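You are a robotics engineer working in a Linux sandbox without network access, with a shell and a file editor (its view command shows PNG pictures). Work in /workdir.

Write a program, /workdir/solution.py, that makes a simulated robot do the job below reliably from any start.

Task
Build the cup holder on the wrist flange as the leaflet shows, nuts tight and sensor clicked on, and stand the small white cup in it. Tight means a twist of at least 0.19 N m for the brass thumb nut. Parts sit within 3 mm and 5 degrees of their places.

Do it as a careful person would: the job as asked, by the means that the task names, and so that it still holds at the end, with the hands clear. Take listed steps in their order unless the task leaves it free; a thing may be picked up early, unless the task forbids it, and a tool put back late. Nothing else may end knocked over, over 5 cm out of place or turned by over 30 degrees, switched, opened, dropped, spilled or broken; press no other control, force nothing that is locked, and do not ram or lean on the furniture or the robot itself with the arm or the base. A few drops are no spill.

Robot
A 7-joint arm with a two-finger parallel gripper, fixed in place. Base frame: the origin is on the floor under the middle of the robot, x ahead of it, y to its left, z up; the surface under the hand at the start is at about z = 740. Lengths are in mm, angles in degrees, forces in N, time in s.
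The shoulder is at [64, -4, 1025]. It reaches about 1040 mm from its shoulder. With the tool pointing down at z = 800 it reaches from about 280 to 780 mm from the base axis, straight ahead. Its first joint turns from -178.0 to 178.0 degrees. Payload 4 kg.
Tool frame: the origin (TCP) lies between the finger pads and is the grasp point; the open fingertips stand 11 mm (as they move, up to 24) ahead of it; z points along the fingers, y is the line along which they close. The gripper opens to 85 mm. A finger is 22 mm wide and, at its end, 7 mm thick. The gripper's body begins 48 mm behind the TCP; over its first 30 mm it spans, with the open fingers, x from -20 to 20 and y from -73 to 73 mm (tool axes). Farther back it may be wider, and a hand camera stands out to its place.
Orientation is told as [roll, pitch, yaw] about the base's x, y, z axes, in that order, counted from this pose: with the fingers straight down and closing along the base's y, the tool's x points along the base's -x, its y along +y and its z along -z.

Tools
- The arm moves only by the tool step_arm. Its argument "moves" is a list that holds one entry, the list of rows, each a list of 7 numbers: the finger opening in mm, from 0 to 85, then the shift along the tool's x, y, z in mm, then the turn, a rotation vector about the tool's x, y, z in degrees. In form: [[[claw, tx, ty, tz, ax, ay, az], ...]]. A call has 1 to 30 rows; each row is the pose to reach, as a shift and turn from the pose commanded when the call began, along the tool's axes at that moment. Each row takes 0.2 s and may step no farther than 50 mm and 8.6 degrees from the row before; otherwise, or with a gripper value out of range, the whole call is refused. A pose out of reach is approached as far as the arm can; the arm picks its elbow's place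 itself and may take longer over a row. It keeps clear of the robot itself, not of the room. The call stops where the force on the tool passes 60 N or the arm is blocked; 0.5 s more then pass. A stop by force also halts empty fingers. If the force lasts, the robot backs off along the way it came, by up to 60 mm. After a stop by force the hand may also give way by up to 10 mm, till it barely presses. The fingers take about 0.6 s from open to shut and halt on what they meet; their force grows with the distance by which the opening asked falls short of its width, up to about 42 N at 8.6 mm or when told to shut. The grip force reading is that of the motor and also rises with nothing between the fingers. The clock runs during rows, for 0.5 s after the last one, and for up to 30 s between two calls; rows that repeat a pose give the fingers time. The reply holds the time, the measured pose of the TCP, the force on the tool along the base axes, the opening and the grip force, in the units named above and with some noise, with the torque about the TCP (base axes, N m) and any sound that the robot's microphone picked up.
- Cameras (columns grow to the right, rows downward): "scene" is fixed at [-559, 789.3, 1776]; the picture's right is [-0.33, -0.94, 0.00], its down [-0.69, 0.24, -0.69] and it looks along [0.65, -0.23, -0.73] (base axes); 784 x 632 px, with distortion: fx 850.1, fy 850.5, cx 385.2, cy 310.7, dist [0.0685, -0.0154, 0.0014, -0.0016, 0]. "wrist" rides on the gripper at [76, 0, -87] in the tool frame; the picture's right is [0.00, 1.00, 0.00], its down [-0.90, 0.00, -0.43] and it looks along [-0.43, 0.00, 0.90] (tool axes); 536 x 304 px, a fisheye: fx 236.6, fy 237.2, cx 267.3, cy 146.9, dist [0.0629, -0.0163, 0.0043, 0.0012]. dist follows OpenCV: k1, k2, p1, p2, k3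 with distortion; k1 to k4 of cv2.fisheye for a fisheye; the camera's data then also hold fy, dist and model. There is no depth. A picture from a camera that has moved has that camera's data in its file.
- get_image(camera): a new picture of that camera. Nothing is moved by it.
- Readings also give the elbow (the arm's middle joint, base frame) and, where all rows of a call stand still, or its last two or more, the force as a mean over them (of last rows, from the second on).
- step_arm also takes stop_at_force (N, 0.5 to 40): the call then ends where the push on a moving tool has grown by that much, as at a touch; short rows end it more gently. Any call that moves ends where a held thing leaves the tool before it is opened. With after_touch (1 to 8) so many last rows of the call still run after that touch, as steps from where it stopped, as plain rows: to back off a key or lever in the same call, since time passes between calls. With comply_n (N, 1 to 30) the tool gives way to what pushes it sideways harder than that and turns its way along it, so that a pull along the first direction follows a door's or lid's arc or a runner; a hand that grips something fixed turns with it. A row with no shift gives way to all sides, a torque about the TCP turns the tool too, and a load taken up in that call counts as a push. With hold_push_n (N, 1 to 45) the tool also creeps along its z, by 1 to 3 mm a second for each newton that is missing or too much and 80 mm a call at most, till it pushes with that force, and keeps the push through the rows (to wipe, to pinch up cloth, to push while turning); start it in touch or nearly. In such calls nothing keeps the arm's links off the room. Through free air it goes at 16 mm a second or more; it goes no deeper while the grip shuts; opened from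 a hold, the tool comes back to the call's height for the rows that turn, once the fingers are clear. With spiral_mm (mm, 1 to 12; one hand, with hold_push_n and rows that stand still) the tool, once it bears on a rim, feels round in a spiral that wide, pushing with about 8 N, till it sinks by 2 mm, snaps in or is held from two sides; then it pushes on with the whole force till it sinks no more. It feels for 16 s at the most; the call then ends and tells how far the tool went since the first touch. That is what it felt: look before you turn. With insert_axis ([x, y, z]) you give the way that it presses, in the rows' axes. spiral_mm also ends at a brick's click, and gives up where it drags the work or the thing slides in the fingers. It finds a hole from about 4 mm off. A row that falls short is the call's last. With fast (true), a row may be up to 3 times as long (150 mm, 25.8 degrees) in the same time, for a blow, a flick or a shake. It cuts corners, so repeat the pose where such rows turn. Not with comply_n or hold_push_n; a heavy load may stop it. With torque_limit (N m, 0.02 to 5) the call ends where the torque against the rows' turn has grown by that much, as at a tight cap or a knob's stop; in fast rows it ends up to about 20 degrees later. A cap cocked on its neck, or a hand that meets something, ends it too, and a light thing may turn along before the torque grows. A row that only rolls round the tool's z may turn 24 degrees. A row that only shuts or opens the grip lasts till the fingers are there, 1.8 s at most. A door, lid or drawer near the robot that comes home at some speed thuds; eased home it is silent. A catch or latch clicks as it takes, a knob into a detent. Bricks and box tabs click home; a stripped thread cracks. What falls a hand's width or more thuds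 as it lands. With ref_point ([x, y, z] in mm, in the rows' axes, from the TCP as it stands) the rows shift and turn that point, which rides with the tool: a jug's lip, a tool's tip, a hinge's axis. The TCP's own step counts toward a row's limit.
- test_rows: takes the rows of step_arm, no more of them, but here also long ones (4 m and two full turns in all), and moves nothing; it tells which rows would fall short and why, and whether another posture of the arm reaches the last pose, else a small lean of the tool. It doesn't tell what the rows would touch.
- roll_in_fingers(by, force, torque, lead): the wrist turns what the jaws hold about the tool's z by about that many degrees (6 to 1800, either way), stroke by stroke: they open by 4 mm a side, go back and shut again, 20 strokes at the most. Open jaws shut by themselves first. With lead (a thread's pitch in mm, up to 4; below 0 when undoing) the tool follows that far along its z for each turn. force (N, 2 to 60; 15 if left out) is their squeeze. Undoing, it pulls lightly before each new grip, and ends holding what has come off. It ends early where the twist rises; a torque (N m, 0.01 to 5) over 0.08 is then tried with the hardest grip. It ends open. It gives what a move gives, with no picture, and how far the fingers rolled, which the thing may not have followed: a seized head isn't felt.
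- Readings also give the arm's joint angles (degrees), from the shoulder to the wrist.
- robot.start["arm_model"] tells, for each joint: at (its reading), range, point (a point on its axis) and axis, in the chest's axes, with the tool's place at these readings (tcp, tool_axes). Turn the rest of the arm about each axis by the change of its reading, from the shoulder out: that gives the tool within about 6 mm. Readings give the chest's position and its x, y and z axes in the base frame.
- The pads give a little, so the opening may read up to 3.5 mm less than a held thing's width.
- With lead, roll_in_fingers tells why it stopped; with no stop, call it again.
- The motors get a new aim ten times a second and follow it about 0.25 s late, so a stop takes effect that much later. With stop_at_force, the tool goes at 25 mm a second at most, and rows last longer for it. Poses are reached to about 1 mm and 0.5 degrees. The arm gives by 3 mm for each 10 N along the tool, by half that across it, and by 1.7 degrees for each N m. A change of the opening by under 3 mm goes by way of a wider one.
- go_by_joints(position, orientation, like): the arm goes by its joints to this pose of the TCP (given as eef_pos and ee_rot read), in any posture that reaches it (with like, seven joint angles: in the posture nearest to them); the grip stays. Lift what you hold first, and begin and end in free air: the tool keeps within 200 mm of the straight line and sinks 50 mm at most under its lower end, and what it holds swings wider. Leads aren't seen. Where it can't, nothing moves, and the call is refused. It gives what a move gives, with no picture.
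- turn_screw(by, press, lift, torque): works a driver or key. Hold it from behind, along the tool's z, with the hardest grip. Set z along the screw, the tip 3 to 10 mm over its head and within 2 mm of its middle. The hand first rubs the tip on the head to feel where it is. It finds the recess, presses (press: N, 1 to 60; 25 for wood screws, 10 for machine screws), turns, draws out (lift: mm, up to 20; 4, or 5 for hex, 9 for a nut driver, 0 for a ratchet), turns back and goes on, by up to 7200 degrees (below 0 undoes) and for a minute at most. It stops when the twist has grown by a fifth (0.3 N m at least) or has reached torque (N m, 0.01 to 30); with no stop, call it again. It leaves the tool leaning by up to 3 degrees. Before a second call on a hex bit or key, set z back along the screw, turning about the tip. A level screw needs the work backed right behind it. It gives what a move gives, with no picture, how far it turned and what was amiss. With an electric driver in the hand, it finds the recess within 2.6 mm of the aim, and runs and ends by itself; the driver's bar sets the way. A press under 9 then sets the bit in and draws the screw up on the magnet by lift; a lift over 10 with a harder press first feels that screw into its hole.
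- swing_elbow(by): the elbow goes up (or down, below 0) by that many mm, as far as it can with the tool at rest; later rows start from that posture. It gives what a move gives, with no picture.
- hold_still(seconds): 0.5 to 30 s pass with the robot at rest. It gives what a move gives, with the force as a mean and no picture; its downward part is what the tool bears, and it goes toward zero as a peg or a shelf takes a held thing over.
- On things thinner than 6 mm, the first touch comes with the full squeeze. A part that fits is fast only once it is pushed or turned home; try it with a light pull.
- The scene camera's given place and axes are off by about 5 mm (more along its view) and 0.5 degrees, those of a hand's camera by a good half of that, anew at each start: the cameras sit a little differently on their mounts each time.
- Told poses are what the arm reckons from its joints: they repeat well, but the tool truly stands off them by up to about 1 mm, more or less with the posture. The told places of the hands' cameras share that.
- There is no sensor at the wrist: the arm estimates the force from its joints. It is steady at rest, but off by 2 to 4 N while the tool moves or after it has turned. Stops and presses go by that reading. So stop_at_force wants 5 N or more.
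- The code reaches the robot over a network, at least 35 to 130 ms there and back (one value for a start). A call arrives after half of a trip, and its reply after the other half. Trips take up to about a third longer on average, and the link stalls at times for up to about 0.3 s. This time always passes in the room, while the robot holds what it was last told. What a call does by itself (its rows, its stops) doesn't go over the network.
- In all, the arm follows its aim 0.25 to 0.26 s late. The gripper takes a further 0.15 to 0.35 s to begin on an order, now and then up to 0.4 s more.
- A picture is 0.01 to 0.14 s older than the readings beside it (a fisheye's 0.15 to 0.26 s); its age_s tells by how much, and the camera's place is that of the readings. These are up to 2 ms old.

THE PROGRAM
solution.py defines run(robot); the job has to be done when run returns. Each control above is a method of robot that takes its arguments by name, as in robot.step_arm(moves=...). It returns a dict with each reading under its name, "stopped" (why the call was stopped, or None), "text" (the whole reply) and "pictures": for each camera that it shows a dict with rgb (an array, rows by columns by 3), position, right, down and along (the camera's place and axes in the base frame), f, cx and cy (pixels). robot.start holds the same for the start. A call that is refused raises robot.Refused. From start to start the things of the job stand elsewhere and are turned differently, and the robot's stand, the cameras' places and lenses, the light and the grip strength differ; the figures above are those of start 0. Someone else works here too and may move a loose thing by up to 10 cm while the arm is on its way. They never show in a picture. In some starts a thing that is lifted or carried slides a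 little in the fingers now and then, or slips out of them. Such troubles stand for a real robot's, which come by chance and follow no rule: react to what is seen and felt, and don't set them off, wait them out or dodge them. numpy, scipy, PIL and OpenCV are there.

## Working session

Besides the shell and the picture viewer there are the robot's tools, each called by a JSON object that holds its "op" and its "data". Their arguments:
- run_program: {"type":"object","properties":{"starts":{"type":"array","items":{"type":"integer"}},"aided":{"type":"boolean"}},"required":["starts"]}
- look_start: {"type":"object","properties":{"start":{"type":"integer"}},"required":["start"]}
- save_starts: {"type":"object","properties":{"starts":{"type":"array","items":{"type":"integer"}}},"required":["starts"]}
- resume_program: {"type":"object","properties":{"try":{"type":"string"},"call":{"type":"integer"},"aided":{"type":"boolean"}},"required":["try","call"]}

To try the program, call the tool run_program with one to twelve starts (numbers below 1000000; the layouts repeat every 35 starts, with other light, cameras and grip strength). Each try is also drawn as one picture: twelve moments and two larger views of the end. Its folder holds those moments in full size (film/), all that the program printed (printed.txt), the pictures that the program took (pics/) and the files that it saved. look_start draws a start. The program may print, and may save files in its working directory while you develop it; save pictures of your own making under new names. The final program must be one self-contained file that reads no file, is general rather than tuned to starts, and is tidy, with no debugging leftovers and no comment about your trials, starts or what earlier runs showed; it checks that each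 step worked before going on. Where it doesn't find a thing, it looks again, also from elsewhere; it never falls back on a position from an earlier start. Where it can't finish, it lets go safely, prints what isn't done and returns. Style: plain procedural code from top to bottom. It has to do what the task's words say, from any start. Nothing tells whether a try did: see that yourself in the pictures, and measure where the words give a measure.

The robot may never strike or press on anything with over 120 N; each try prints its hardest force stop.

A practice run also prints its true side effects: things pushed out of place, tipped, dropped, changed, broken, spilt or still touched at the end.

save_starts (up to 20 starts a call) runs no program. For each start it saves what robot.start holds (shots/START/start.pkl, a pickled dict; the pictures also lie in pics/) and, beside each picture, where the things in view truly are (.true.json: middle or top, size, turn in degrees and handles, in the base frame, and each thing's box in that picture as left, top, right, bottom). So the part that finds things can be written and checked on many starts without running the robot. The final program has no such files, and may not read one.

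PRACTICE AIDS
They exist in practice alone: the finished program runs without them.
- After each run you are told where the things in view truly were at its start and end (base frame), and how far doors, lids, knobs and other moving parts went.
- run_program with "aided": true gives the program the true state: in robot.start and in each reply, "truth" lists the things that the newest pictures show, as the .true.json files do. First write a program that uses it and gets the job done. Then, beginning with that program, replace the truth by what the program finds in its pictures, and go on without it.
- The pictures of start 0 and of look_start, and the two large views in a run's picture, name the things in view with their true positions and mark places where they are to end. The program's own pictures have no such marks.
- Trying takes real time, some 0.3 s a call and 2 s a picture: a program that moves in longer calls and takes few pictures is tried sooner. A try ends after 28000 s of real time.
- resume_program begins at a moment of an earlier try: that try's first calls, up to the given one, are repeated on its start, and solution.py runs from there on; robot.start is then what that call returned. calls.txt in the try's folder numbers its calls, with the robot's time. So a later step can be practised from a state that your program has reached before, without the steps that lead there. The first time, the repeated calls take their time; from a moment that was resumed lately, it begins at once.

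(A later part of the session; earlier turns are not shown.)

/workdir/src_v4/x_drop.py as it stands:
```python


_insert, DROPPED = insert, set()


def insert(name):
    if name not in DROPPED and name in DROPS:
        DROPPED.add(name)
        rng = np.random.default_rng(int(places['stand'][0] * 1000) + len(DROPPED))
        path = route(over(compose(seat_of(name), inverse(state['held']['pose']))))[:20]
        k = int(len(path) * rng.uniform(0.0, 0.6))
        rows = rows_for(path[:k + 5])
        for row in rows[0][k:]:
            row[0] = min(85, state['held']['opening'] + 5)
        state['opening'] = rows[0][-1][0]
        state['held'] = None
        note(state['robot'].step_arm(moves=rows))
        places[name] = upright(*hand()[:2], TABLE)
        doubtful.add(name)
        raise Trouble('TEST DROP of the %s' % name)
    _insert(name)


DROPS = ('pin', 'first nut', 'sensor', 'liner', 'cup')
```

```bash
cd /workdir && ls && cat build.sh && wc -l src/*.py && cat src/a_model.py
```

```text
__pycache__
body.py
build.sh
devlib.py
e1.py
e2.py
e3.py
ed.py
efit.py
geo.py
layouts.pkl
mkstate.py
mont.py
par0.pkl
pics
runs
shots
solution.py
src
src_v1
src_v2
src_v3
src_v4
start0
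summ.py
t1.py
t10.py
t11.py
t12.out
t12.py
t13.py
t14.py
t15.py
t16.py
t17.py
t18.py
t2.py
t20.py
t21.py
t22.py
t23.py
t24.py
t25.py
t26.py
t27.py
t28.py
t3.py
t30.py
t31.py
t4.py
t40.py
t41.py
t42.py
t43.py
t44.py
t45.py
t46.py
t47.py
t5.py
t50.py
t51.py
t52.py
t53.py
t54.py
t6.py
t7.py
t8.py
t9.py
v
vis.py
#!/bin/bash
cd /workdir/src
if [ "$1" = final ]; then cat a_model.py b_vision.py c_motion.py d_work.py | grep -v '#DEV$' > ../solution.py; else cat a_model.py b_vision.py c_motion.py d_work.py z_dev.py > ../solution.py; fi
cd ..; python -m py_compile solution.py; wc -l solution.py
  297 src/a_model.py
  174 src/b_vision.py
  209 src/c_motion.py
  675 src/d_work.py
   29 src/x_drop.py
   48 src/z_dev.py
 1432 total
"""Builds the cup holder on the tool stand's flange and stands the cup in it.

Lengths are in mm, angles in degrees. A pose is (x, y, z, roll, pitch, yaw) in the base frame. A thing's
origin is the middle of its underside; the hand's is the TCP, with all angles 0 when it points down.
"""
import itertools
import re

import cv2
import numpy as np
from scipy.optimize import least_squares
from scipy.spatial import cKDTree
from scipy.spatial.transform import Rotation

TABLE = 740.0
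TIGHT = 0.19
DOWN = np.diag([-1.0, 1.0, -1.0])
UP = np.array([0.0, 0.0, 1.0])

state = {}
places = {}
mounted = []
doubtful = set()


# ---------------------------------------------------------------- geometry

def axes(pose):
    (ca, cb, cc), (sa, sb, sc) = heading(pose[3:]).tolist()
    return np.array([[cb * cc, sa * sb * cc - ca * sc, ca * sb * cc + sa * sc],
                     [cb * sc, sa * sb * sc + ca * cc, ca * sb * sc - sa * cc],
                     [-sb, sa * cb, ca * cb]])


def pose_of(point, matrix):
    angles = np.arctan2([matrix[2, 1], -matrix[2, 0], matrix[1, 0]],
                        [matrix[2, 2], np.hypot(matrix[0, 0], matrix[1, 0]), matrix[0, 0]])
    return np.concatenate([point, np.degrees(angles)])


def put(pose, points):
    return np.asarray(points) @ axes(pose).T + pose[:3]


def compose(pose, local):
    return pose_of(put(pose, local[:3]), axes(pose) @ axes(local))


def inverse(pose):
    return pose_of(-axes(pose).T @ pose[:3], axes(pose).T)


def upright(x, y, z, yaw=0.0):
    return np.array([x, y, z, 0, 0, yaw], float)


def raised(pose, height):
    return pose + upright(0, 0, height)


def heading(angle):
    return np.array([np.cos(np.radians(angle)), np.sin(np.radians(angle))])


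def bearing(vector):
    return np.degrees(np.arctan2(vector[1], vector[0]))


def wrap(angle):
    return (angle + 180) % 360 - 180


def apart(a, b):
    return np.hypot(a[0] - b[0], a[1] - b[1])


def ring(radius, z, x=0.0, y=0.0, n=24):
    return np.c_[(radius * heading(np.arange(n) * 360 / n)).T + [x, y], np.full(n, z)]


def line(start, end, n):
    return np.linspace(start, end, 2 * n + 1)[1::2]


def frame(half_x, half_y, z, n=8):
    corners = [(half_x, -half_y, z), (half_x, half_y, z), (-half_x, half_y, z), (-half_x, -half_y, z)]
    return np.vstack([line(corners[i - 1], corners[i], n) for i in range(4)])


def slab(x0, x1, y0, y1, z, gap=6):
    xs, ys = (np.linspace(a, b, int((b - a) / gap) + 2) for a, b in ((x0, x1), (y0, y1)))
    return np.array(list(itertools.product(xs, ys, [z])))


def disc(radius, z, x=0.0):
    return np.vstack([ring(r, z, x, n=int(r * 1.5) + 6) for r in np.arange(radius, 0, -7)])


def lathe(profile):
    """Points on the skin of a round thing."""
    corners = np.array([(1, profile[0][1])] + profile + [(1, profile[-1][1])], float)
    steps = np.vstack([np.linspace(a, b, int(apart(a, b) / 7) + 2)[1:] for a, b in zip(corners, corners[1:])])
    return np.vstack([ring(radius, z, n=4 * int(radius / 3 + 1)) for radius, z in steps])


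def on_board(points):
    """Points of the leaflet's leaning board, given across it and up it."""
    points = np.asarray(points, float)
    return points[:, :1] * [1, 0, 0] + points[:, 1:2] * [0, 0.454, 0.891]


# ---------------------------------------------------------------- models of the things
# An edge sample is: point, tangent, a face's normal, and the range of that normal's cosine to the
# line of sight in which the edge shows.

def edge(points, tangents, normals=UP, shows=(0.05, 2)):
    return np.hstack([points] + [np.broadcast_to(a, (len(points), len(np.atleast_2d(a)[0])))
                                 for a in (tangents, normals, shows)])


def rim(radius, z, x=0.0, y=0.0, n=32):
    return edge(ring(radius, z, x, y, n), np.cross(UP, ring(1, 0, n=n)))


def foot(radius, z, x=0.0, n=32):
    return edge(ring(radius, z, x, n=n), np.cross(UP, ring(1, 0, n=n)), ring(1, 0, n=n), (0.15, 2))


def flanks(radius, heights):
    return np.vstack([edge(ring(radius, z, n=72), UP, ring(1, 0, n=72), (-0.045, 0.045)) for z in heights])


def round_edges(profile):
    """The edges of a round thing, for a view from any side."""
    samples = []
    for a, b in zip(profile, profile[1:]):
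        for radius, z in (a, b):
            n = int(radius) + 10
            normals = ring(b[1] - a[1], a[0] - b[0], n=n) / apart(a, b)
            samples.append(edge(ring(radius, z, n=n), np.cross(UP, ring(1, 0, n=n)), normals, (0.15, 2)))
        if b[1] > a[1] + 3:
            samples += [flanks(radius, [z]) for radius, z in line(a, b, int(apart(a, b) / 3))]
    return np.vstack(samples)


def ledge(start, end, top, bottom=None, n=8):
    """A straight upper edge, with the thing to its left, and the edge at its foot."""
    along = np.r_[np.subtract(end, start), 0] / apart(start, end)
    samples = edge(line((*start, top), (*end, top), n), along)
    if bottom is None:
        return samples
    return np.vstack([samples, edge(line((*start, bottom), (*end, bottom), n), along, np.cross(along, UP), (0.15, 2))])


def ledges(half_x, half_y, top, bottom=None, n=10, corner=4):
    x, y, u, v = half_x, half_y, half_x - corner, half_y - corner
    sides = [((x, -v), (x, v)), ((u, y), (-u, y)), ((-x, v), (-x, -v)), ((-u, -y), (u, -y))]
    return np.vstack([ledge(a, b, top, bottom, n) for a, b in sides])


ARM_EDGES = np.vstack([
    ledges(28, 42, 12, 0), rim(6.5, 12, n=16), rim(3.4, 12, y=30, n=12), rim(3.4, 12, y=-30, n=12),
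    rim(35, 8, 92, n=40), rim(27.25, 8, 92, n=40), foot(35, 0, 92)])
ARM_EDGES = ARM_EDGES[(abs(ARM_EDGES[:, 0] - 44) > 17) | (abs(ARM_EDGES[:, 1]) > 14)]

EDGES = {
    'stand': np.vstack([rim(45, 80, n=64), rim(6.25, 80), ledges(60, 60, 7.5, n=14)]),
    'pin': np.vstack([rim(4.8, 40, n=20), foot(5.6, 0.5, n=20), flanks(5.9, (5, 11, 17, 23, 29, 35))]),
    'spacer': np.vstack([ledges(42, 28, 12, 0), rim(6.6, 12, n=16), rim(3.5, 12, 30, n=12), rim(3.5, 12, -30, n=12)]),
    'arm': ARM_EDGES,
    'nut': np.vstack([rim(12.25, 14.6), rim(3, 14.6, n=16), foot(12.25, 4.6)]),
    'sensor': np.vstack([rim(7, 22, n=20), foot(8, 0, n=20), flanks(8, (4, 8, 12, 16))]),
    'liner': np.vstack([rim(29.8, 24, n=40), rim(23.5, 24, n=40)]),
    'cup': np.vstack([rim(28.5, 54.5, n=40), rim(26.25, 54.7, n=48)]),
}

# How a thing looks: (cue, weight, points at which the cue is read).
LOOKS = {
    'stand': [('edge', 0.7, ring(45, 80, n=32)), ('edge', 0.7, frame(60, 60, 7)), ('edge', 0.3, ring(6, 80, n=8)),
              ('edge', 0.2, line((-28, -51, 7), (28, -51, 7), 8)), ('edge', -0.8, ring(18, 80, n=12)),
              ('edge', -0.8, frame(72, 72, 7))],
    'leaflet': [('light', 1, on_board(line((-200, 9), (200, 9), 16))),
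                ('light', -1, line((-200, -12, 8), (200, -12, 8), 16)),
                ('light', 1, on_board(list(itertools.product((-203, 203), (9, 60, 120))))),
                ('light', -1, on_board(list(itertools.product((-220, 220), (9, 60, 120))))),
                ('edge', 1, on_board(line((-200, 60), (200, 60), 24))),
                ('edge', -1, line((-200, -20, 8), (200, -20, 8), 16))],
    'block': [('edge', 1, frame(25, 25, 16, 5)), ('edge', 0.3, ring(6, 16, n=8)),
              ('edge', -0.7, ring(16, 16, n=12)), ('edge', -0.7, frame(36, 36, 16, 5))],
    'arm': [('cream', 0.5, frame(21, 36, 10, 5)), ('cream', 0.5, ring(31, 10, 92, n=16)),
            ('cream', -0.3, ring(19, 10, 92, n=10)), ('cream', -0.3, ring(43, 10, 92, n=16)[np.r_[0:7, 10:16]]),
            ('cream', -0.4, frame(36, 50, 10, 4))],
    'spacer': [('dark', 1, frame(36, 22, 12, 6)), ('dark', -1.5, frame(52, 38, 12, 6)),
               ('edge', 0.5, frame(42, 28, 12, 6)), ('edge', -0.5, frame(52, 38, 12, 6))],
    'cup': [('cream', 0.6, ring(17, 60, n=12)), ('cream', 0.4, ring(7, 72, n=6)), ('cream', -1, ring(36, 54, n=16)),
            ('edge', 0.6, ring(27, 54)), ('edge', -0.6, ring(38, 54))],
    'liner': [('blue', 1, ring(27, 24)), ('blue', -1, ring(39, 24))],
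    'nut': [('gleam', 1.2, ring(8, 14, n=12)), ('gleam', -0.4, ring(18, 8, n=16)), ('brass', -1, ring(18, 8, n=16)),
            ('brass', -0.2, ring(1, 14, n=1))],
    'sensor': [('orange', 0.5, ring(4, 8, n=6)), ('orange', 0.5, ring(5, 18, n=6)), ('orange', -1, ring(16, 8, n=12))],
    'pin': [('brass', 1, np.vstack([ring(2, z, n=4) for z in (8, 18, 34)])), ('brass', -1.6, ring(12, 18, n=16))],
}
YAWS = {'spacer': range(0, 180, 5), 'arm': range(0, 360, 4), 'block': range(0, 90, 6)}

# The round parts: the outline as (radius, height), the rolls at which they can rest, upright first, and
# the cue that shows them when they lie.
PROFILES = {'pin': [(4.8, 0), (6, 1.2), (6, 38.8), (4.8, 40)],
            'nut': [(3, 0), (6, 0), (6, 4.6), (12.25, 4.6), (12.25, 14.6), (3, 14.6)],
            'sensor': [(3, 0), (8, 0), (8, 21.5), (3, 21.5)],
            'liner': [(10, 0), (26, 0), (26.6, 14), (29.8, 14), (29.8, 24), (23.5, 24)],
            'cup': [(19.5, 0), (27, 53), (28.5, 53), (28.5, 54.5), (24, 55), (17, 68), (2, 81)]}
ROLLS = {'pin': (0, 90), 'nut': (0, 90, 180), 'sensor': (0, 90, 180), 'liner': (0, 78, 180), 'cup': (0, 81, 131)}
COLOURS = {'pin': 'gleam', 'nut': 'gleam', 'sensor': 'orange', 'liner': 'blue', 'cup': 'pale'}
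FALLEN_EDGES = {kind: round_edges([corner for corner in PROFILES[kind] if corner[1] < 55]) for kind in PROFILES}

# The surfaces that the hand has to keep clear of.
SOLIDS = {
    'stand': np.vstack([slab(-60, 60, -60, 60, 8), ring(72, 11, n=8)[1::2], ring(28, 40), ring(45, 68, n=48),
                        disc(45, 80)]
                       + [ring(3, z, y=y, n=4) for y in (-30, 30) for z in (98, 117)]),
    'leaflet': on_board(slab(-215, 215, 0, 300, 0, 16)),
    'block': slab(-25, 25, -25, 25, 16),
    'arm': np.vstack([slab(-28, 28, -42, 42, 12), slab(28, 60, -12, 12, 12), ring(35, 8, 92, n=40),
                      ring(28, 8, 92, n=32), ring(35, 0, 92, n=40), ring(2, 20, 44.5, n=4)]),
    'spacer': np.vstack([slab(-42, 42, -28, 28, 12), frame(42, 28, 0)]),
    **{kind: lathe(profile) for kind, profile in PROFILES.items()},
}


def kind_of(name):
    return name.split()[-1]


def solid(name):
    return put(places[name], SOLIDS[kind_of(name)])


def floor_of(kind, pose):
    return put(pose, SOLIDS[kind])[:, 2].min()


def resting(kind, point, roll, yaw):
    """The pose of a thing that rests at that roll, on a level through the point."""
    pose = np.array([*point[:3], roll, 0, yaw], float)
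    return raised(pose, point[2] - floor_of(kind, pose))


def roll_of(name, pose=None):
    roll = (places[name] if pose is None else pose)[3]
    return min(ROLLS.get(kind_of(name), [0]), key=lambda rest: abs(wrap(roll - rest)))


def middle(kind, pose):
    return put(pose, PROFILES[kind][-1][1] / 2 * UP)


def turned(kind, pose, roll, yaw):
    """The pose of a round thing that rests in the same place at another roll and yaw."""
    other = resting(kind, floor_of(kind, pose) * UP, roll, yaw)
    return other + upright(*(middle(kind, pose) - middle(kind, other))[:2], 0)


def lying_look(kind):
    """How a round part looks from above when it lies: its own colour within its outline, and none round it."""
    radii, heights = np.transpose(PROFILES[kind])
    along = line(0, heights[-1], 6)
    widths = np.interp(along, heights, radii)
    gap = 4 + radii.max() / 4
    inner = [(side * width, 0, z) for width, z in zip(widths, along) for side in (-0.6, 0.6)]
    outer = [(side * (width + gap), 0, z) for width, z in zip(widths, along) for side in (-1, 1)]
    outer += [(side * radii.max(), 0, z) for z in (-gap, heights[-1] + gap) for side in (-0.5, 0, 0.5)]
    rest = resting(kind, (0, 0, 0), ROLLS[kind][1], 0)
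    return [(COLOURS[kind], weight, put(rest, points) * [1, 1, 0] + round(rest[2]) * UP)
            for weight, points in ((1, inner), (-1.2, outer))]


def fingertip(opening):
    """How far the fingertips stand ahead of the TCP."""
    return np.sqrt(56.7 ** 2 - (opening / 2 - 5.4) ** 2) - 32.2


def finger_boxes(opening):
    """The pad, its joint and the links of one finger, as (low corner, high corner) in tool axes."""
    tip, y = fingertip(opening), opening / 2
    outer = max(y + 31, 67)
    return np.array([[(-11, y, tip - 38), (11, y + 8, tip)],
                     [(-14, y, tip - 55), (14, y + 31, tip - 38)],
                     [(-20, y - 5, tip - 72), (20, (y + 31 + outer) / 2, tip - 53)],
                     [(-20, 0, -104), (20, outer, min(tip - 72, -48))]])


# Half of the gripper's body, its socket, the camera with its bracket and housing, and the wrist.
HAND_BOXES = np.array([[(-38, 0, -220), (38, 38, -103)], [(-54, 0, -122), (0, 18, -84)],
                       [(62, 0, -116), (98, 14, -83)], [(0, 0, -128), (70, 10, -105)],
                       [(0, 0, -165), (77, 50, -142)], [(-55, 0, -370), (55, 55, -220)]], float)
```

```bash
cd /workdir && cat src/b_vision.py
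```

```text
# ---------------------------------------------------------------- vision

def camera(view, mount=None):
    """Place and axes of the wrist camera, corrected for the way it sits on its mount."""
    mount = state['mount'] if mount is None else mount
    matrix = view['axes'] @ Rotation.from_rotvec(mount[3:], degrees=True).as_matrix()
    return view['position'] + view['axes'] @ mount[:3], matrix


def project(view, points, mount=None):
    position, matrix = camera(view, mount)
    local = (points - position) @ matrix
    radius = np.hypot(local[..., 0], local[..., 1]) + 1e-9
    angle = np.minimum(np.arctan2(radius, local[..., 2]), 1.5)
    scale = angle * np.polyval([*view['dist'][::-1], 1], angle ** 2) / radius
    return local[..., :2] * scale[..., None] * [view['f'], view['fy']] + [view['cx'], view['cy']]


def sample(image, pixels):
    pixels = np.atleast_2d(pixels).astype(np.float32)
    return cv2.remap(image, np.atleast_2d(pixels[..., 0]), np.atleast_2d(pixels[..., 1]), cv2.INTER_LINEAR)


def make_view(picture, hand, opening):
    u, _, v = np.linalg.svd(np.array([picture[key] for key in ('right', 'down', 'along')], float).T)
    return dict(picture, axes=u @ v, rgb=picture['rgb'].astype(np.float32), hand=hand, opening=opening)


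def ramp(value, zero, one):
    return np.clip((value - zero) / (one - zero), 0, 1)


def cues(view):
    """Maps of colour, lightness and edges, all taken against the table's own colour."""
    if 'cues' not in view:
        image = (cv2.GaussianBlur(view['rgb'], (0, 0), 0.7) + 2) / state['table colour']
        red, green, blue = cv2.split(image.astype(np.float32))
        warmth = (red - blue) / (red + blue)
        hue = (red - green) / np.maximum(red - blue, 0.01)
        light = np.log((red + green + blue) / 3)
        slope = np.hypot(cv2.Sobel(light, -1, 1, 0), cv2.Sobel(light, -1, 0, 1)) / 8
        brass = ramp(warmth, 0.14, 0.3) * ramp(hue, 0.52, 0.42)
        glare = ramp(view['rgb'][..., :2].min(axis=2), 225, 245) * ramp(light - cv2.blur(light, (31, 31)), 0, 0.08)
        view['cues'] = {
            'brass': brass,
            'gleam': np.maximum(brass, 0.8 * glare),
            'orange': ramp(warmth, 0.12, 0.3) * ramp(hue, 0.42, 0.52),
            'green': ramp((green - red) / (green + red), -0.28, -0.12),
            'pale': np.maximum(ramp(light, 0.1, 0.3), ramp(warmth, 0.04, 0.1)) * ramp(warmth, 0.36, 0.26),
            'blue': ramp(warmth, -0.1, -0.3),
            'dark': ramp(light, -0.08, -0.5) * ramp(abs(warmth), 0.25, 0.1),
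            'cream': 0.6 * ramp(warmth, 0.02, 0.11) * ramp(warmth, 0.36, 0.26) + np.clip(2 * light, -0.3, 0.7),
            'light': np.clip(3 * light, -0.6, 1.5),
            'edge': cv2.GaussianBlur(slope ** 2 / (slope ** 2 + 0.02 ** 2), (0, 0), 1.0)}
    return view['cues']


def open_sight(view, screens=()):
    """A map that is 1 where neither the fingers nor one of the named things stand in the picture."""
    rows, columns = np.indices(view['rgb'].shape[:2])
    sight = (np.hypot(columns - view['cx'], rows - view['cy']) < 1.08 * view['f']).astype(np.float32)
    bodies = []
    for box, side in itertools.product(finger_boxes(view['opening']), (-1, 1)):
        corners = np.array(list(itertools.product(*(box + [[-1], [1]]).T))) * [1, side, 1]
        bodies.append(put(view['hand'], corners @ DOWN))
    for name in screens:
        points = solid(name)
        bodies.append(points[points[:, 2] > TABLE + 30] if name == 'stand' else points)
    for points in bodies:
        cv2.fillConvexPoly(sight, cv2.convexHull(project(view, points).astype(np.int32)), 0)
    return cv2.erode(sight, np.ones((3, 3), np.uint8))


def mosaic(views, sights, cue, origin, size, step, z):
    """A cue's mean over the views on a square grid at height z; nearer views count for more."""
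    coarse = (np.arange(size // 4) * 4 + 1.5) * step
    points = np.dstack(np.meshgrid(origin[0] + coarse, origin[1] + coarse) + (np.full((len(coarse),) * 2, z),))
    total, weight = 0, 0.02
    for view, sight in zip(views, sights):
        pixels = cv2.resize(project(view, points).astype(np.float32), (size, size))
        nearness = (350 / np.linalg.norm(points - view['position'], axis=2)) ** 4
        share = sample(sight, pixels) * cv2.resize(nearness.astype(np.float32), (size, size))
        total, weight = total + share * sample(cues(view)[cue], pixels), weight + share
    return total / weight


def search(looks, views, centre, half, screens=(), taken=np.zeros((0, 3)), yaws=(0,)):
    """The pose round the centre and on its level that has the looks most, and how much so (about 0 to 1).
    It keeps off the taken points."""
    span = max(abs(points[:, :2]).max() for _, _, points in looks)
    step = 2 if span < 45 else 3 if span < 150 else 5
    margin, inner = int(span * 1.42 / step) + 3, int(half / step / 2) * 4 + 4
    size = (inner + 2 * margin + 3) // 4 * 4
    corner = np.array(centre[:2]) - inner // 2 * step
    sights = [open_sight(view, screens) for view in views]
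    layers = {(cue, z): mosaic(views, sights, cue, corner - margin * step, size, step, centre[2] + z)
              for cue, z in {(cue, z) for cue, _, points in looks for z in points[:, 2]}}
    barred = np.zeros((inner, inner), np.float32)
    for cell in np.rint((taken[abs(taken[:, 2] - centre[2] - 43) < 40, :2] - corner) / step).astype(int).tolist():
        cv2.circle(barred, cell, round(6 / step), 9, -1)
    best = (-9, None)
    for yaw in yaws:
        score = -barred
        for cue, weight, points in looks:
            cells = np.rint(put(upright(0, 0, 0, yaw), points)[:, :2] / step).astype(int) + margin
            score = score + weight / len(points) * sum(layers[cue, z][j:j + inner, i:i + inner]
                                                       for (i, j), z in zip(cells, points[:, 2]))
        j, i = np.unravel_index(np.argmax(cv2.GaussianBlur(score, (0, 0), 0.8)), score.shape)
        if score[j, i] > best[0]:
            best = (score[j, i], upright(*(corner + step * np.array([i, j])), centre[2], yaw))
    return best[1], best[0]


def find_edges(view, sight, samples, pose, mount, reach):
    """For the edge samples in sight: their points, the nearest picture edge, its normal and a weight."""
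    points, matrix = put(pose, samples[:, :3]), axes(pose)
    ray = camera(view, mount)[0] - points
    ray = ray @ matrix / np.linalg.norm(ray, axis=1, keepdims=True)
    across = np.linalg.norm(np.cross(ray, samples[:, 3:6]), axis=1) + 1e-9
    facing = (samples[:, 6:9] * ray).sum(1) / across
    pixels = project(view, points, mount)
    shown = (across > 0.15) & (facing > samples[:, 9]) & (facing < samples[:, 10]) & (sample(sight, pixels)[0] > 0.9)
    along = project(view, points + 0.1 * samples[:, 3:6] @ matrix.T, mount) - pixels
    along /= np.linalg.norm(along, axis=1, keepdims=True) + 1e-9
    normal = along[:, ::-1] * [1, -1]
    offsets = np.arange(-reach - 1, reach + 1.01, 0.25)
    profile = sum(sample(view['rgb'], (pixels + k * along)[:, None] + offsets[:, None] * normal[:, None])
                  for k in (-1, 0, 1)) / 3
    slope = np.linalg.norm(profile[:, 6:] - profile[:, :-6], axis=2)
    before, here, after, offsets = slope[:, :-2], slope[:, 1:-1], slope[:, 2:], offsets[4:-4]
    peaks = here * (here >= before) * (here > after)
    pick = np.arange(len(points)), np.argmax(peaks * np.exp(-0.5 * (offsets / reach) ** 2), axis=1)
    bend = before[pick] - 2 * here[pick] + after[pick] - 1e-6
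    offset = offsets[pick[1]] + 0.25 * np.clip(0.5 * (before[pick] - after[pick]) / bend, -1, 1)
    found = pixels + offset[:, None] * normal
    return samples[shown, :3], found[shown], normal[shown], ramp(peaks[pick], 6, 36)[shown] ** 0.5


def fit(samples, views, pose, slack, screens=(), reaches=(4, 3, 2, 1.5, 1.5), mount_slack=np.zeros(6)):
    """Moves a model onto the pictures' edges. The slack tells how free each number of its pose is, in
    its own axes. Gives the pose, the camera's mount and the share of the edges in sight that agree."""
    slack = np.r_[slack, mount_slack].astype(float)
    sights = [open_sight(view, screens) for view in views]

    def unpack(values):
        change = np.zeros(12)
        change[slack > 0] = values
        return compose(pose, change[:6]), state['mount'] + change[6:]

    def misses(values):
        moved, mount = unpack(values)
        return np.concatenate([((project(view, put(moved, points), mount) - pixels) * normal).sum(1) * weight
                               for view, (points, pixels, normal, weight) in zip(views, found)])

    def costs(values):
        scaled = misses(values) / (reach / 4)
        return np.r_[np.sign(scaled) * np.sqrt(np.log1p(scaled ** 2)) * reach / 4, 0.7 * values / slack[slack > 0]]

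    values = np.zeros(np.count_nonzero(slack))
    for reach in reaches:
        found = [find_edges(view, sight, samples, *unpack(values), reach) for view, sight in zip(views, sights)]
        values = least_squares(costs, values, max_nfev=8).x
    weights = np.concatenate([f[3] for f in found])
    agree = (weights > 0.3) & (abs(misses(values)) < 0.7 * weights)
    return *unpack(values), agree.sum() / max(len(agree), 12)


def table_colour(views, centre):
    points = put(upright(*centre[:2], TABLE), slab(-200, 200, -200, 200, 0, 8))
    pixels = [project(view, points) for view in views]
    colours = [sample(view['rgb'], at)[0][sample(open_sight(view), at)[0] > 0.9] for view, at in zip(views, pixels)]
    return np.median(np.vstack(colours), axis=0) + 2
```

```bash
cd /workdir && cat src/c_motion.py && cat src/z_dev.py src/x_drop.py
```

```text
# ---------------------------------------------------------------- motion

class Trouble(Exception):
    """A step did not work as it should."""


class Impasse(Trouble):
    """A trouble that a new attempt seldom mends."""


def hand():
    return np.r_[state['reading']['eef_pos'], state['reading']['ee_rot']]


def near(a, b, distance, angle):
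    return np.linalg.norm(a[:3] - b[:3]) < distance and abs(wrap(a[3:] - b[3:])).max() < angle


def note(reply, aim=None):
    """Keeps the reply, and follows the pose that the arm was last told, which rows count from."""
    state['reading'] = reply
    if aim is None or not near(aim, hand(), 2, 2):
        state['aim'], state['free moves'] = hand(), 0
    else:
        state['free moves'] += 1
        state['aim'] = compose(aim, compose(inverse(aim), hand()) * max(1 / state['free moves'], 0.15))
    dev_reply(reply)  #DEV
    return reply


def rows_for(poses):
    rows, last = [], np.zeros(3)
    for pose in poses:
        step = compose(inverse(state['aim']), pose)
        turn = Rotation.from_matrix(axes(step)).as_rotvec(degrees=True)
        last = turn if np.linalg.norm(turn - last) < 180 else turn * (1 - 360 / np.linalg.norm(turn))
        rows.append(np.r_[state['opening'], DOWN @ step[:3], DOWN @ last].tolist())
    return [rows]


def follow(poses, **options):
    """Runs through the poses. Gives True where a touch ended the move early."""
    for first in range(0, len(poses), 20):
        chunk = poses[first:first + 20]
        reply = state['robot'].step_arm(moves=rows_for(chunk), **options)
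        note(reply, None if reply['stopped'] else chunk[-1])
        check_hold()
        if reply['stopped'] and options:
            return True
        if reply['stopped'] or 'out of reach' in reply['text'] and not near(hand(), chunk[-1], 3, 2):
            raise Trouble('the arm did not get through (%s)' % (reply['stopped'] or 'out of reach'))
    return False


def between(start, end, pace):
    turn = Rotation.from_matrix(axes(start).T @ axes(end)).as_rotvec()
    count = int(max(np.linalg.norm(end[:3] - start[:3]) / pace, np.degrees(np.linalg.norm(turn)) / 8)) + 1
    return [pose_of(start[:3] + share * (end - start)[:3], axes(start) @ Rotation.from_rotvec(share * turn).as_matrix())
            for share in np.arange(1, count + 1) / count]


def move(*poses, pace=30):
    starts = (state['aim'],) + poses
    follow([row for start, end in zip(starts, poses) for row in between(start, end, pace)])


def feel(pose, pace=2.5, force=6):
    """Goes slowly to the pose. Gives True where the hand touched something first."""
    return follow(between(state['aim'], pose, pace), stop_at_force=force)


def press(force):
    """Bears straight down with that force, feeling round for the way in."""
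    note(state['robot'].step_arm(moves=rows_for([state['aim']] * 8), hold_push_n=force, spiral_mm=3))
    check_hold()


def grip(opening):
    """Sets the fingers and gives the width that they come to."""
    state['opening'] = opening
    return note(state['robot'].step_arm(moves=rows_for([state['aim']] * 2)), state['aim'])['width']


def check_hold():
    if state['held'] and (state['reading']['width'] < state['held']['width'] - 2.5
                          or 'left' in str(state['reading']['stopped'])):
        name, state['held'] = state['held']['name'], None
        places[name] = upright(*hand()[:2], TABLE)
        doubtful.add(name)
        raise Trouble('the %s slipped out of the fingers' % name)


def look():
    note(state['robot'].hold_still(seconds=0.5), state['aim'])
    reply = state['robot'].get_image(camera='wrist')
    dev_picture(reply)  #DEV
    return make_view(reply['pictures']['wrist'], hand(), state['reading']['width'])


def backed(pose, distance):
    """The hand's pose, drawn back along its fingers."""
    return compose(pose, upright(0, 0, distance))


def safe_height():
    """The TCP's height at which the fingers and what they hold pass over everything."""
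    top = max(TABLE + 150, places['cup'][2] + 105 if 'cup' in places else 0)
    held = state['held']
    return top + max(27, np.linalg.norm(held['pose'][[1, 2]]) + 5 if held else 0)


def over(pose):
    return raised(pose, max(safe_height() - pose[2], 0))


def from_shoulder(pose):
    offset = pose[:2] - state['shoulder'][:2]
    return np.hypot(*offset), bearing(offset)


def posture(pose):
    """With the elbow up: the wrist's radius, its distance from the shoulder, and the last two joints' angles."""
    wrist = backed(pose, 309.5)
    (radius, azimuth), height = from_shoulder(wrist), wrist[2] - state['shoulder'][2]
    stretch = np.hypot(radius, height)
    bend = np.degrees(np.arccos(np.clip((stretch ** 2 + 314 ** 2 - 421 ** 2) / (2 * 314 * stretch), -1, 1)))
    level, upward = heading(bearing([radius, height]) - bend)
    forearm = np.r_[level * heading(azimuth), upward] @ axes(pose)
    return radius, stretch, np.degrees(np.arccos(-forearm[2])), wrap(180 - bearing(forearm))


def flat_roll(pose):
    """The last joint's angle with the hand hanging straight down at the pose's place and yaw."""
    return wrap(180 + pose[5] - from_shoulder(pose)[1])


def arm_strain(pose):
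    """How awkward the pose and the one over it are for the arm; infinite where they are beyond it."""
    radii, stretches, bends, rolls = np.transpose([posture(pose), posture(over(pose))])
    rolls = np.r_[rolls, flat_roll(pose)]
    stretch, roll = stretches.max(), abs(rolls).max()
    if stretch > 728 or radii.min() < 230 or bends.max() > 114 or roll > 168 or np.ptp(rolls) > 90:
        return np.inf
    excesses = np.array([roll - 140, stretch - 700, bends.max() - 104, 2 * (32 - bends.min())])
    return roll / 10 + excesses.clip(0).sum()


def route(target):
    """Poses that swing the hand round the shoulder to the target, near enough to pass the leaflet,
    and turn it the way that the last joint has room for."""
    start = state['aim']
    (radius, azimuth), (end_radius, end_azimuth) = from_shoulder(start), from_shoulder(target)
    swing, joint = wrap(end_azimuth - azimuth), state['reading']['joint angles'][6]
    turn = swing + flat_roll(target) - joint - wrap(flat_roll(start) - joint)
    first = np.r_[radius, azimuth, start[2:]]
    last = np.r_[end_radius, azimuth + swing, target[2:5], start[5] + turn]
    stops = [first, last]
    if abs(swing) > 8 or abs(turn) > 60 and max(abs(start[4]), abs(target[4])) > 5:
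        stops[1:1] = [np.r_[min(stop[0], 620), stop[1:3], 0, 0, stop[5]] for stop in stops]
    poses = []
    for a, b in zip(stops, stops[1:]):
        change = abs(b - a)
        length = np.linalg.norm([change[0], np.radians(change[1]) * max(a[0], b[0]), change[2]])
        for stop in np.linspace(a, b, int(max(length / 40, np.linalg.norm(change[3:]) / 8) + 0.99) + 1)[1:]:
            poses.append(np.r_[state['shoulder'][:2] + stop[0] * heading(stop[1]), stop[2:]])
    return poses + [target]


def in_reach(poses):
    few = poses[:-1][::max(3, len(poses) // 25 + 1)] + poses[-1:]
    reply = state['robot'].test_rows(moves=rows_for(few))
    dev_log('test', reply['text'][:200]) if 'fall short' in reply['text'] else None  #DEV
    return 'fall short' not in reply['text']


def go_elbow_up(target):
    joints = [from_shoulder(target)[1], 30, 0, 70, 0, 80, flat_roll(target)]
    try:
        reply = state['robot'].go_by_joints(position=target[:3].tolist(), orientation=wrap(target[3:]).tolist(),
                                            like=[float(angle) for angle in joints])
    except state['robot'].Refused as refusal:
        raise Trouble('the arm finds no way (%s)' % refusal)
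    state['free moves'] = 9
    if note(reply, target)['stopped']:
        raise Trouble('the arm did not get through (%s)' % reply['stopped'])
    check_hold()


def rise():
    if state['aim'][2] < safe_height() - 3:
        move(over(state['aim']))


def travel(target):
    rise()
    if abs(state['reading']['joint angles'][2]) > 40:
        note(state['robot'].swing_elbow(by=300), state['aim'])
        check_hold()
    if not in_reach(route(target)):
        high = [upright(*(state['shoulder'][:2] + np.clip(radius, 330, 560) * heading(azimuth)), TABLE + 260, pose[5])
                for pose in (state['aim'], target) for radius, azimuth in [from_shoulder(pose)]]
        if in_reach(route(high[0])):
            follow(route(high[0]))
        go_elbow_up(high[1])
        if not in_reach(route(target)):
            go_elbow_up(target)
    follow(route(target))




import pickle, time, sys, traceback
np.set_printoptions(precision=2, suppress=True, linewidth=250)
DEV = dict(f=None, n=0, t0=time.time())
SKIP = ('time_s', 'eef_pos', 'ee_rot', 'wrist_force', 'wrist_torque', 'width', 'gripper_force', 'joint angles', 'elbow', 'chest position', 'chest axes', "joints allow a turn about the tool's z of", 'mean force')


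def dev_log(*a):
    if DEV['f'] is None:
        DEV['f'] = open('out.txt', 'w')
    print('#', *a, file=DEV['f'], flush=True)


def dev_reply(r):
    who = [f.name for f in traceback.extract_stack()[:-2] if f.filename == traceback.extract_stack()[-1].filename][-3:]
    extra = [l for l in r['text'].split('\n') if l.split(':')[0] not in SKIP]
    dev_log('   ', '>'.join(who), r['time_s'], r['eef_pos'], r['ee_rot'], 'F', r['wrist_force'], 'Tz', r['wrist_torque'][2], 'w', r['width'], r['gripper_force'], 'j', [round(r['joint angles'][i]) for i in (2, 4, 5, 6)], extra or '', r.get('stopped') or '', dev_truth(r))


def dev_truth(r):
    held = state.get('held')
    if not held or not r.get('truth'):
        return ''
    key = {'spacer': 'plate'}.get(kind_of(held['name']), kind_of(held['name']))
    ts = [t for t in r['truth'] if t['name'].endswith(key)]
    if not ts:
        return ''
    t = min(ts, key=lambda t: np.linalg.norm(np.array(t['centre']) - hand()[:3]))
    return 'HELD %s %s tilt %d' % (key, np.round(put(inverse(hand()), t['centre']), 1), t['tilt'])


def dev_picture(r):
    DEV['n'] += 1
    assert DEV['n'] < 150, 'too many pictures'
    with open('views.pkl', 'ab') as f:
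        pickle.dump(dict(n=DEV['n'], picture=r['pictures']['wrist'], hand=hand(), width=state['reading']['width'], truth=r.get('truth'), mount=state['mount'], held=state['held'], places=dict(places), mounted=list(mounted), colour=state.get('table colour')), f)
    dev_log('picture', DEV['n'], 'wall %d' % (time.time() - DEV['t0']))
    if r.get('truth'):
        dev_log('      truth', ' '.join('%s%s/%d/%d' % (t['name'].split()[-1], [round(c) for c in t['centre']], t['yaw'], t['tilt']) for t in r['truth'] if apart(t['centre'], hand()) < 130))


def dev_look():
    look()


def dev_yaw():
    return [(t['yaw'], t['centre'][2]) for t in state['reading'].get('truth') or [] if 'nut' in t['name'] and apart(t['centre'], hand()) < 10]


_insert, _install, DROPPED = insert, install, set()


def drops():
    early = int(places['stand'][0] / 3) % 2 == 0
    return ('pin', 'spacer', 'arm') if early else ('second nut', 'sensor', 'liner', 'cup')


def insert(name):
    if name not in DROPPED and name in drops():
        DROPPED.add(name)
        rng = np.random.default_rng(int(places['stand'][0] * 1000) + len(DROPPED))
        target = over(compose(seat_of(name), inverse(state['held']['pose'])))
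        travel(target + upright(*(rng.uniform(0, 1) ** 2 * 40 * heading(rng.uniform(0, 360))), 0))
        state['opening'] = min(85, state['held']['opening'])
        state['held'] = None
        grip(state['opening'])
        places[name] = upright(*hand()[:2], TABLE)
        doubtful.add(name)
        raise Trouble('TEST DROP of the %s' % name)
    _insert(name)


def install(name):
    if name == 'first nut' and 'pin' in drops():
        raise Trouble('TEST END')
    _install(name)
```

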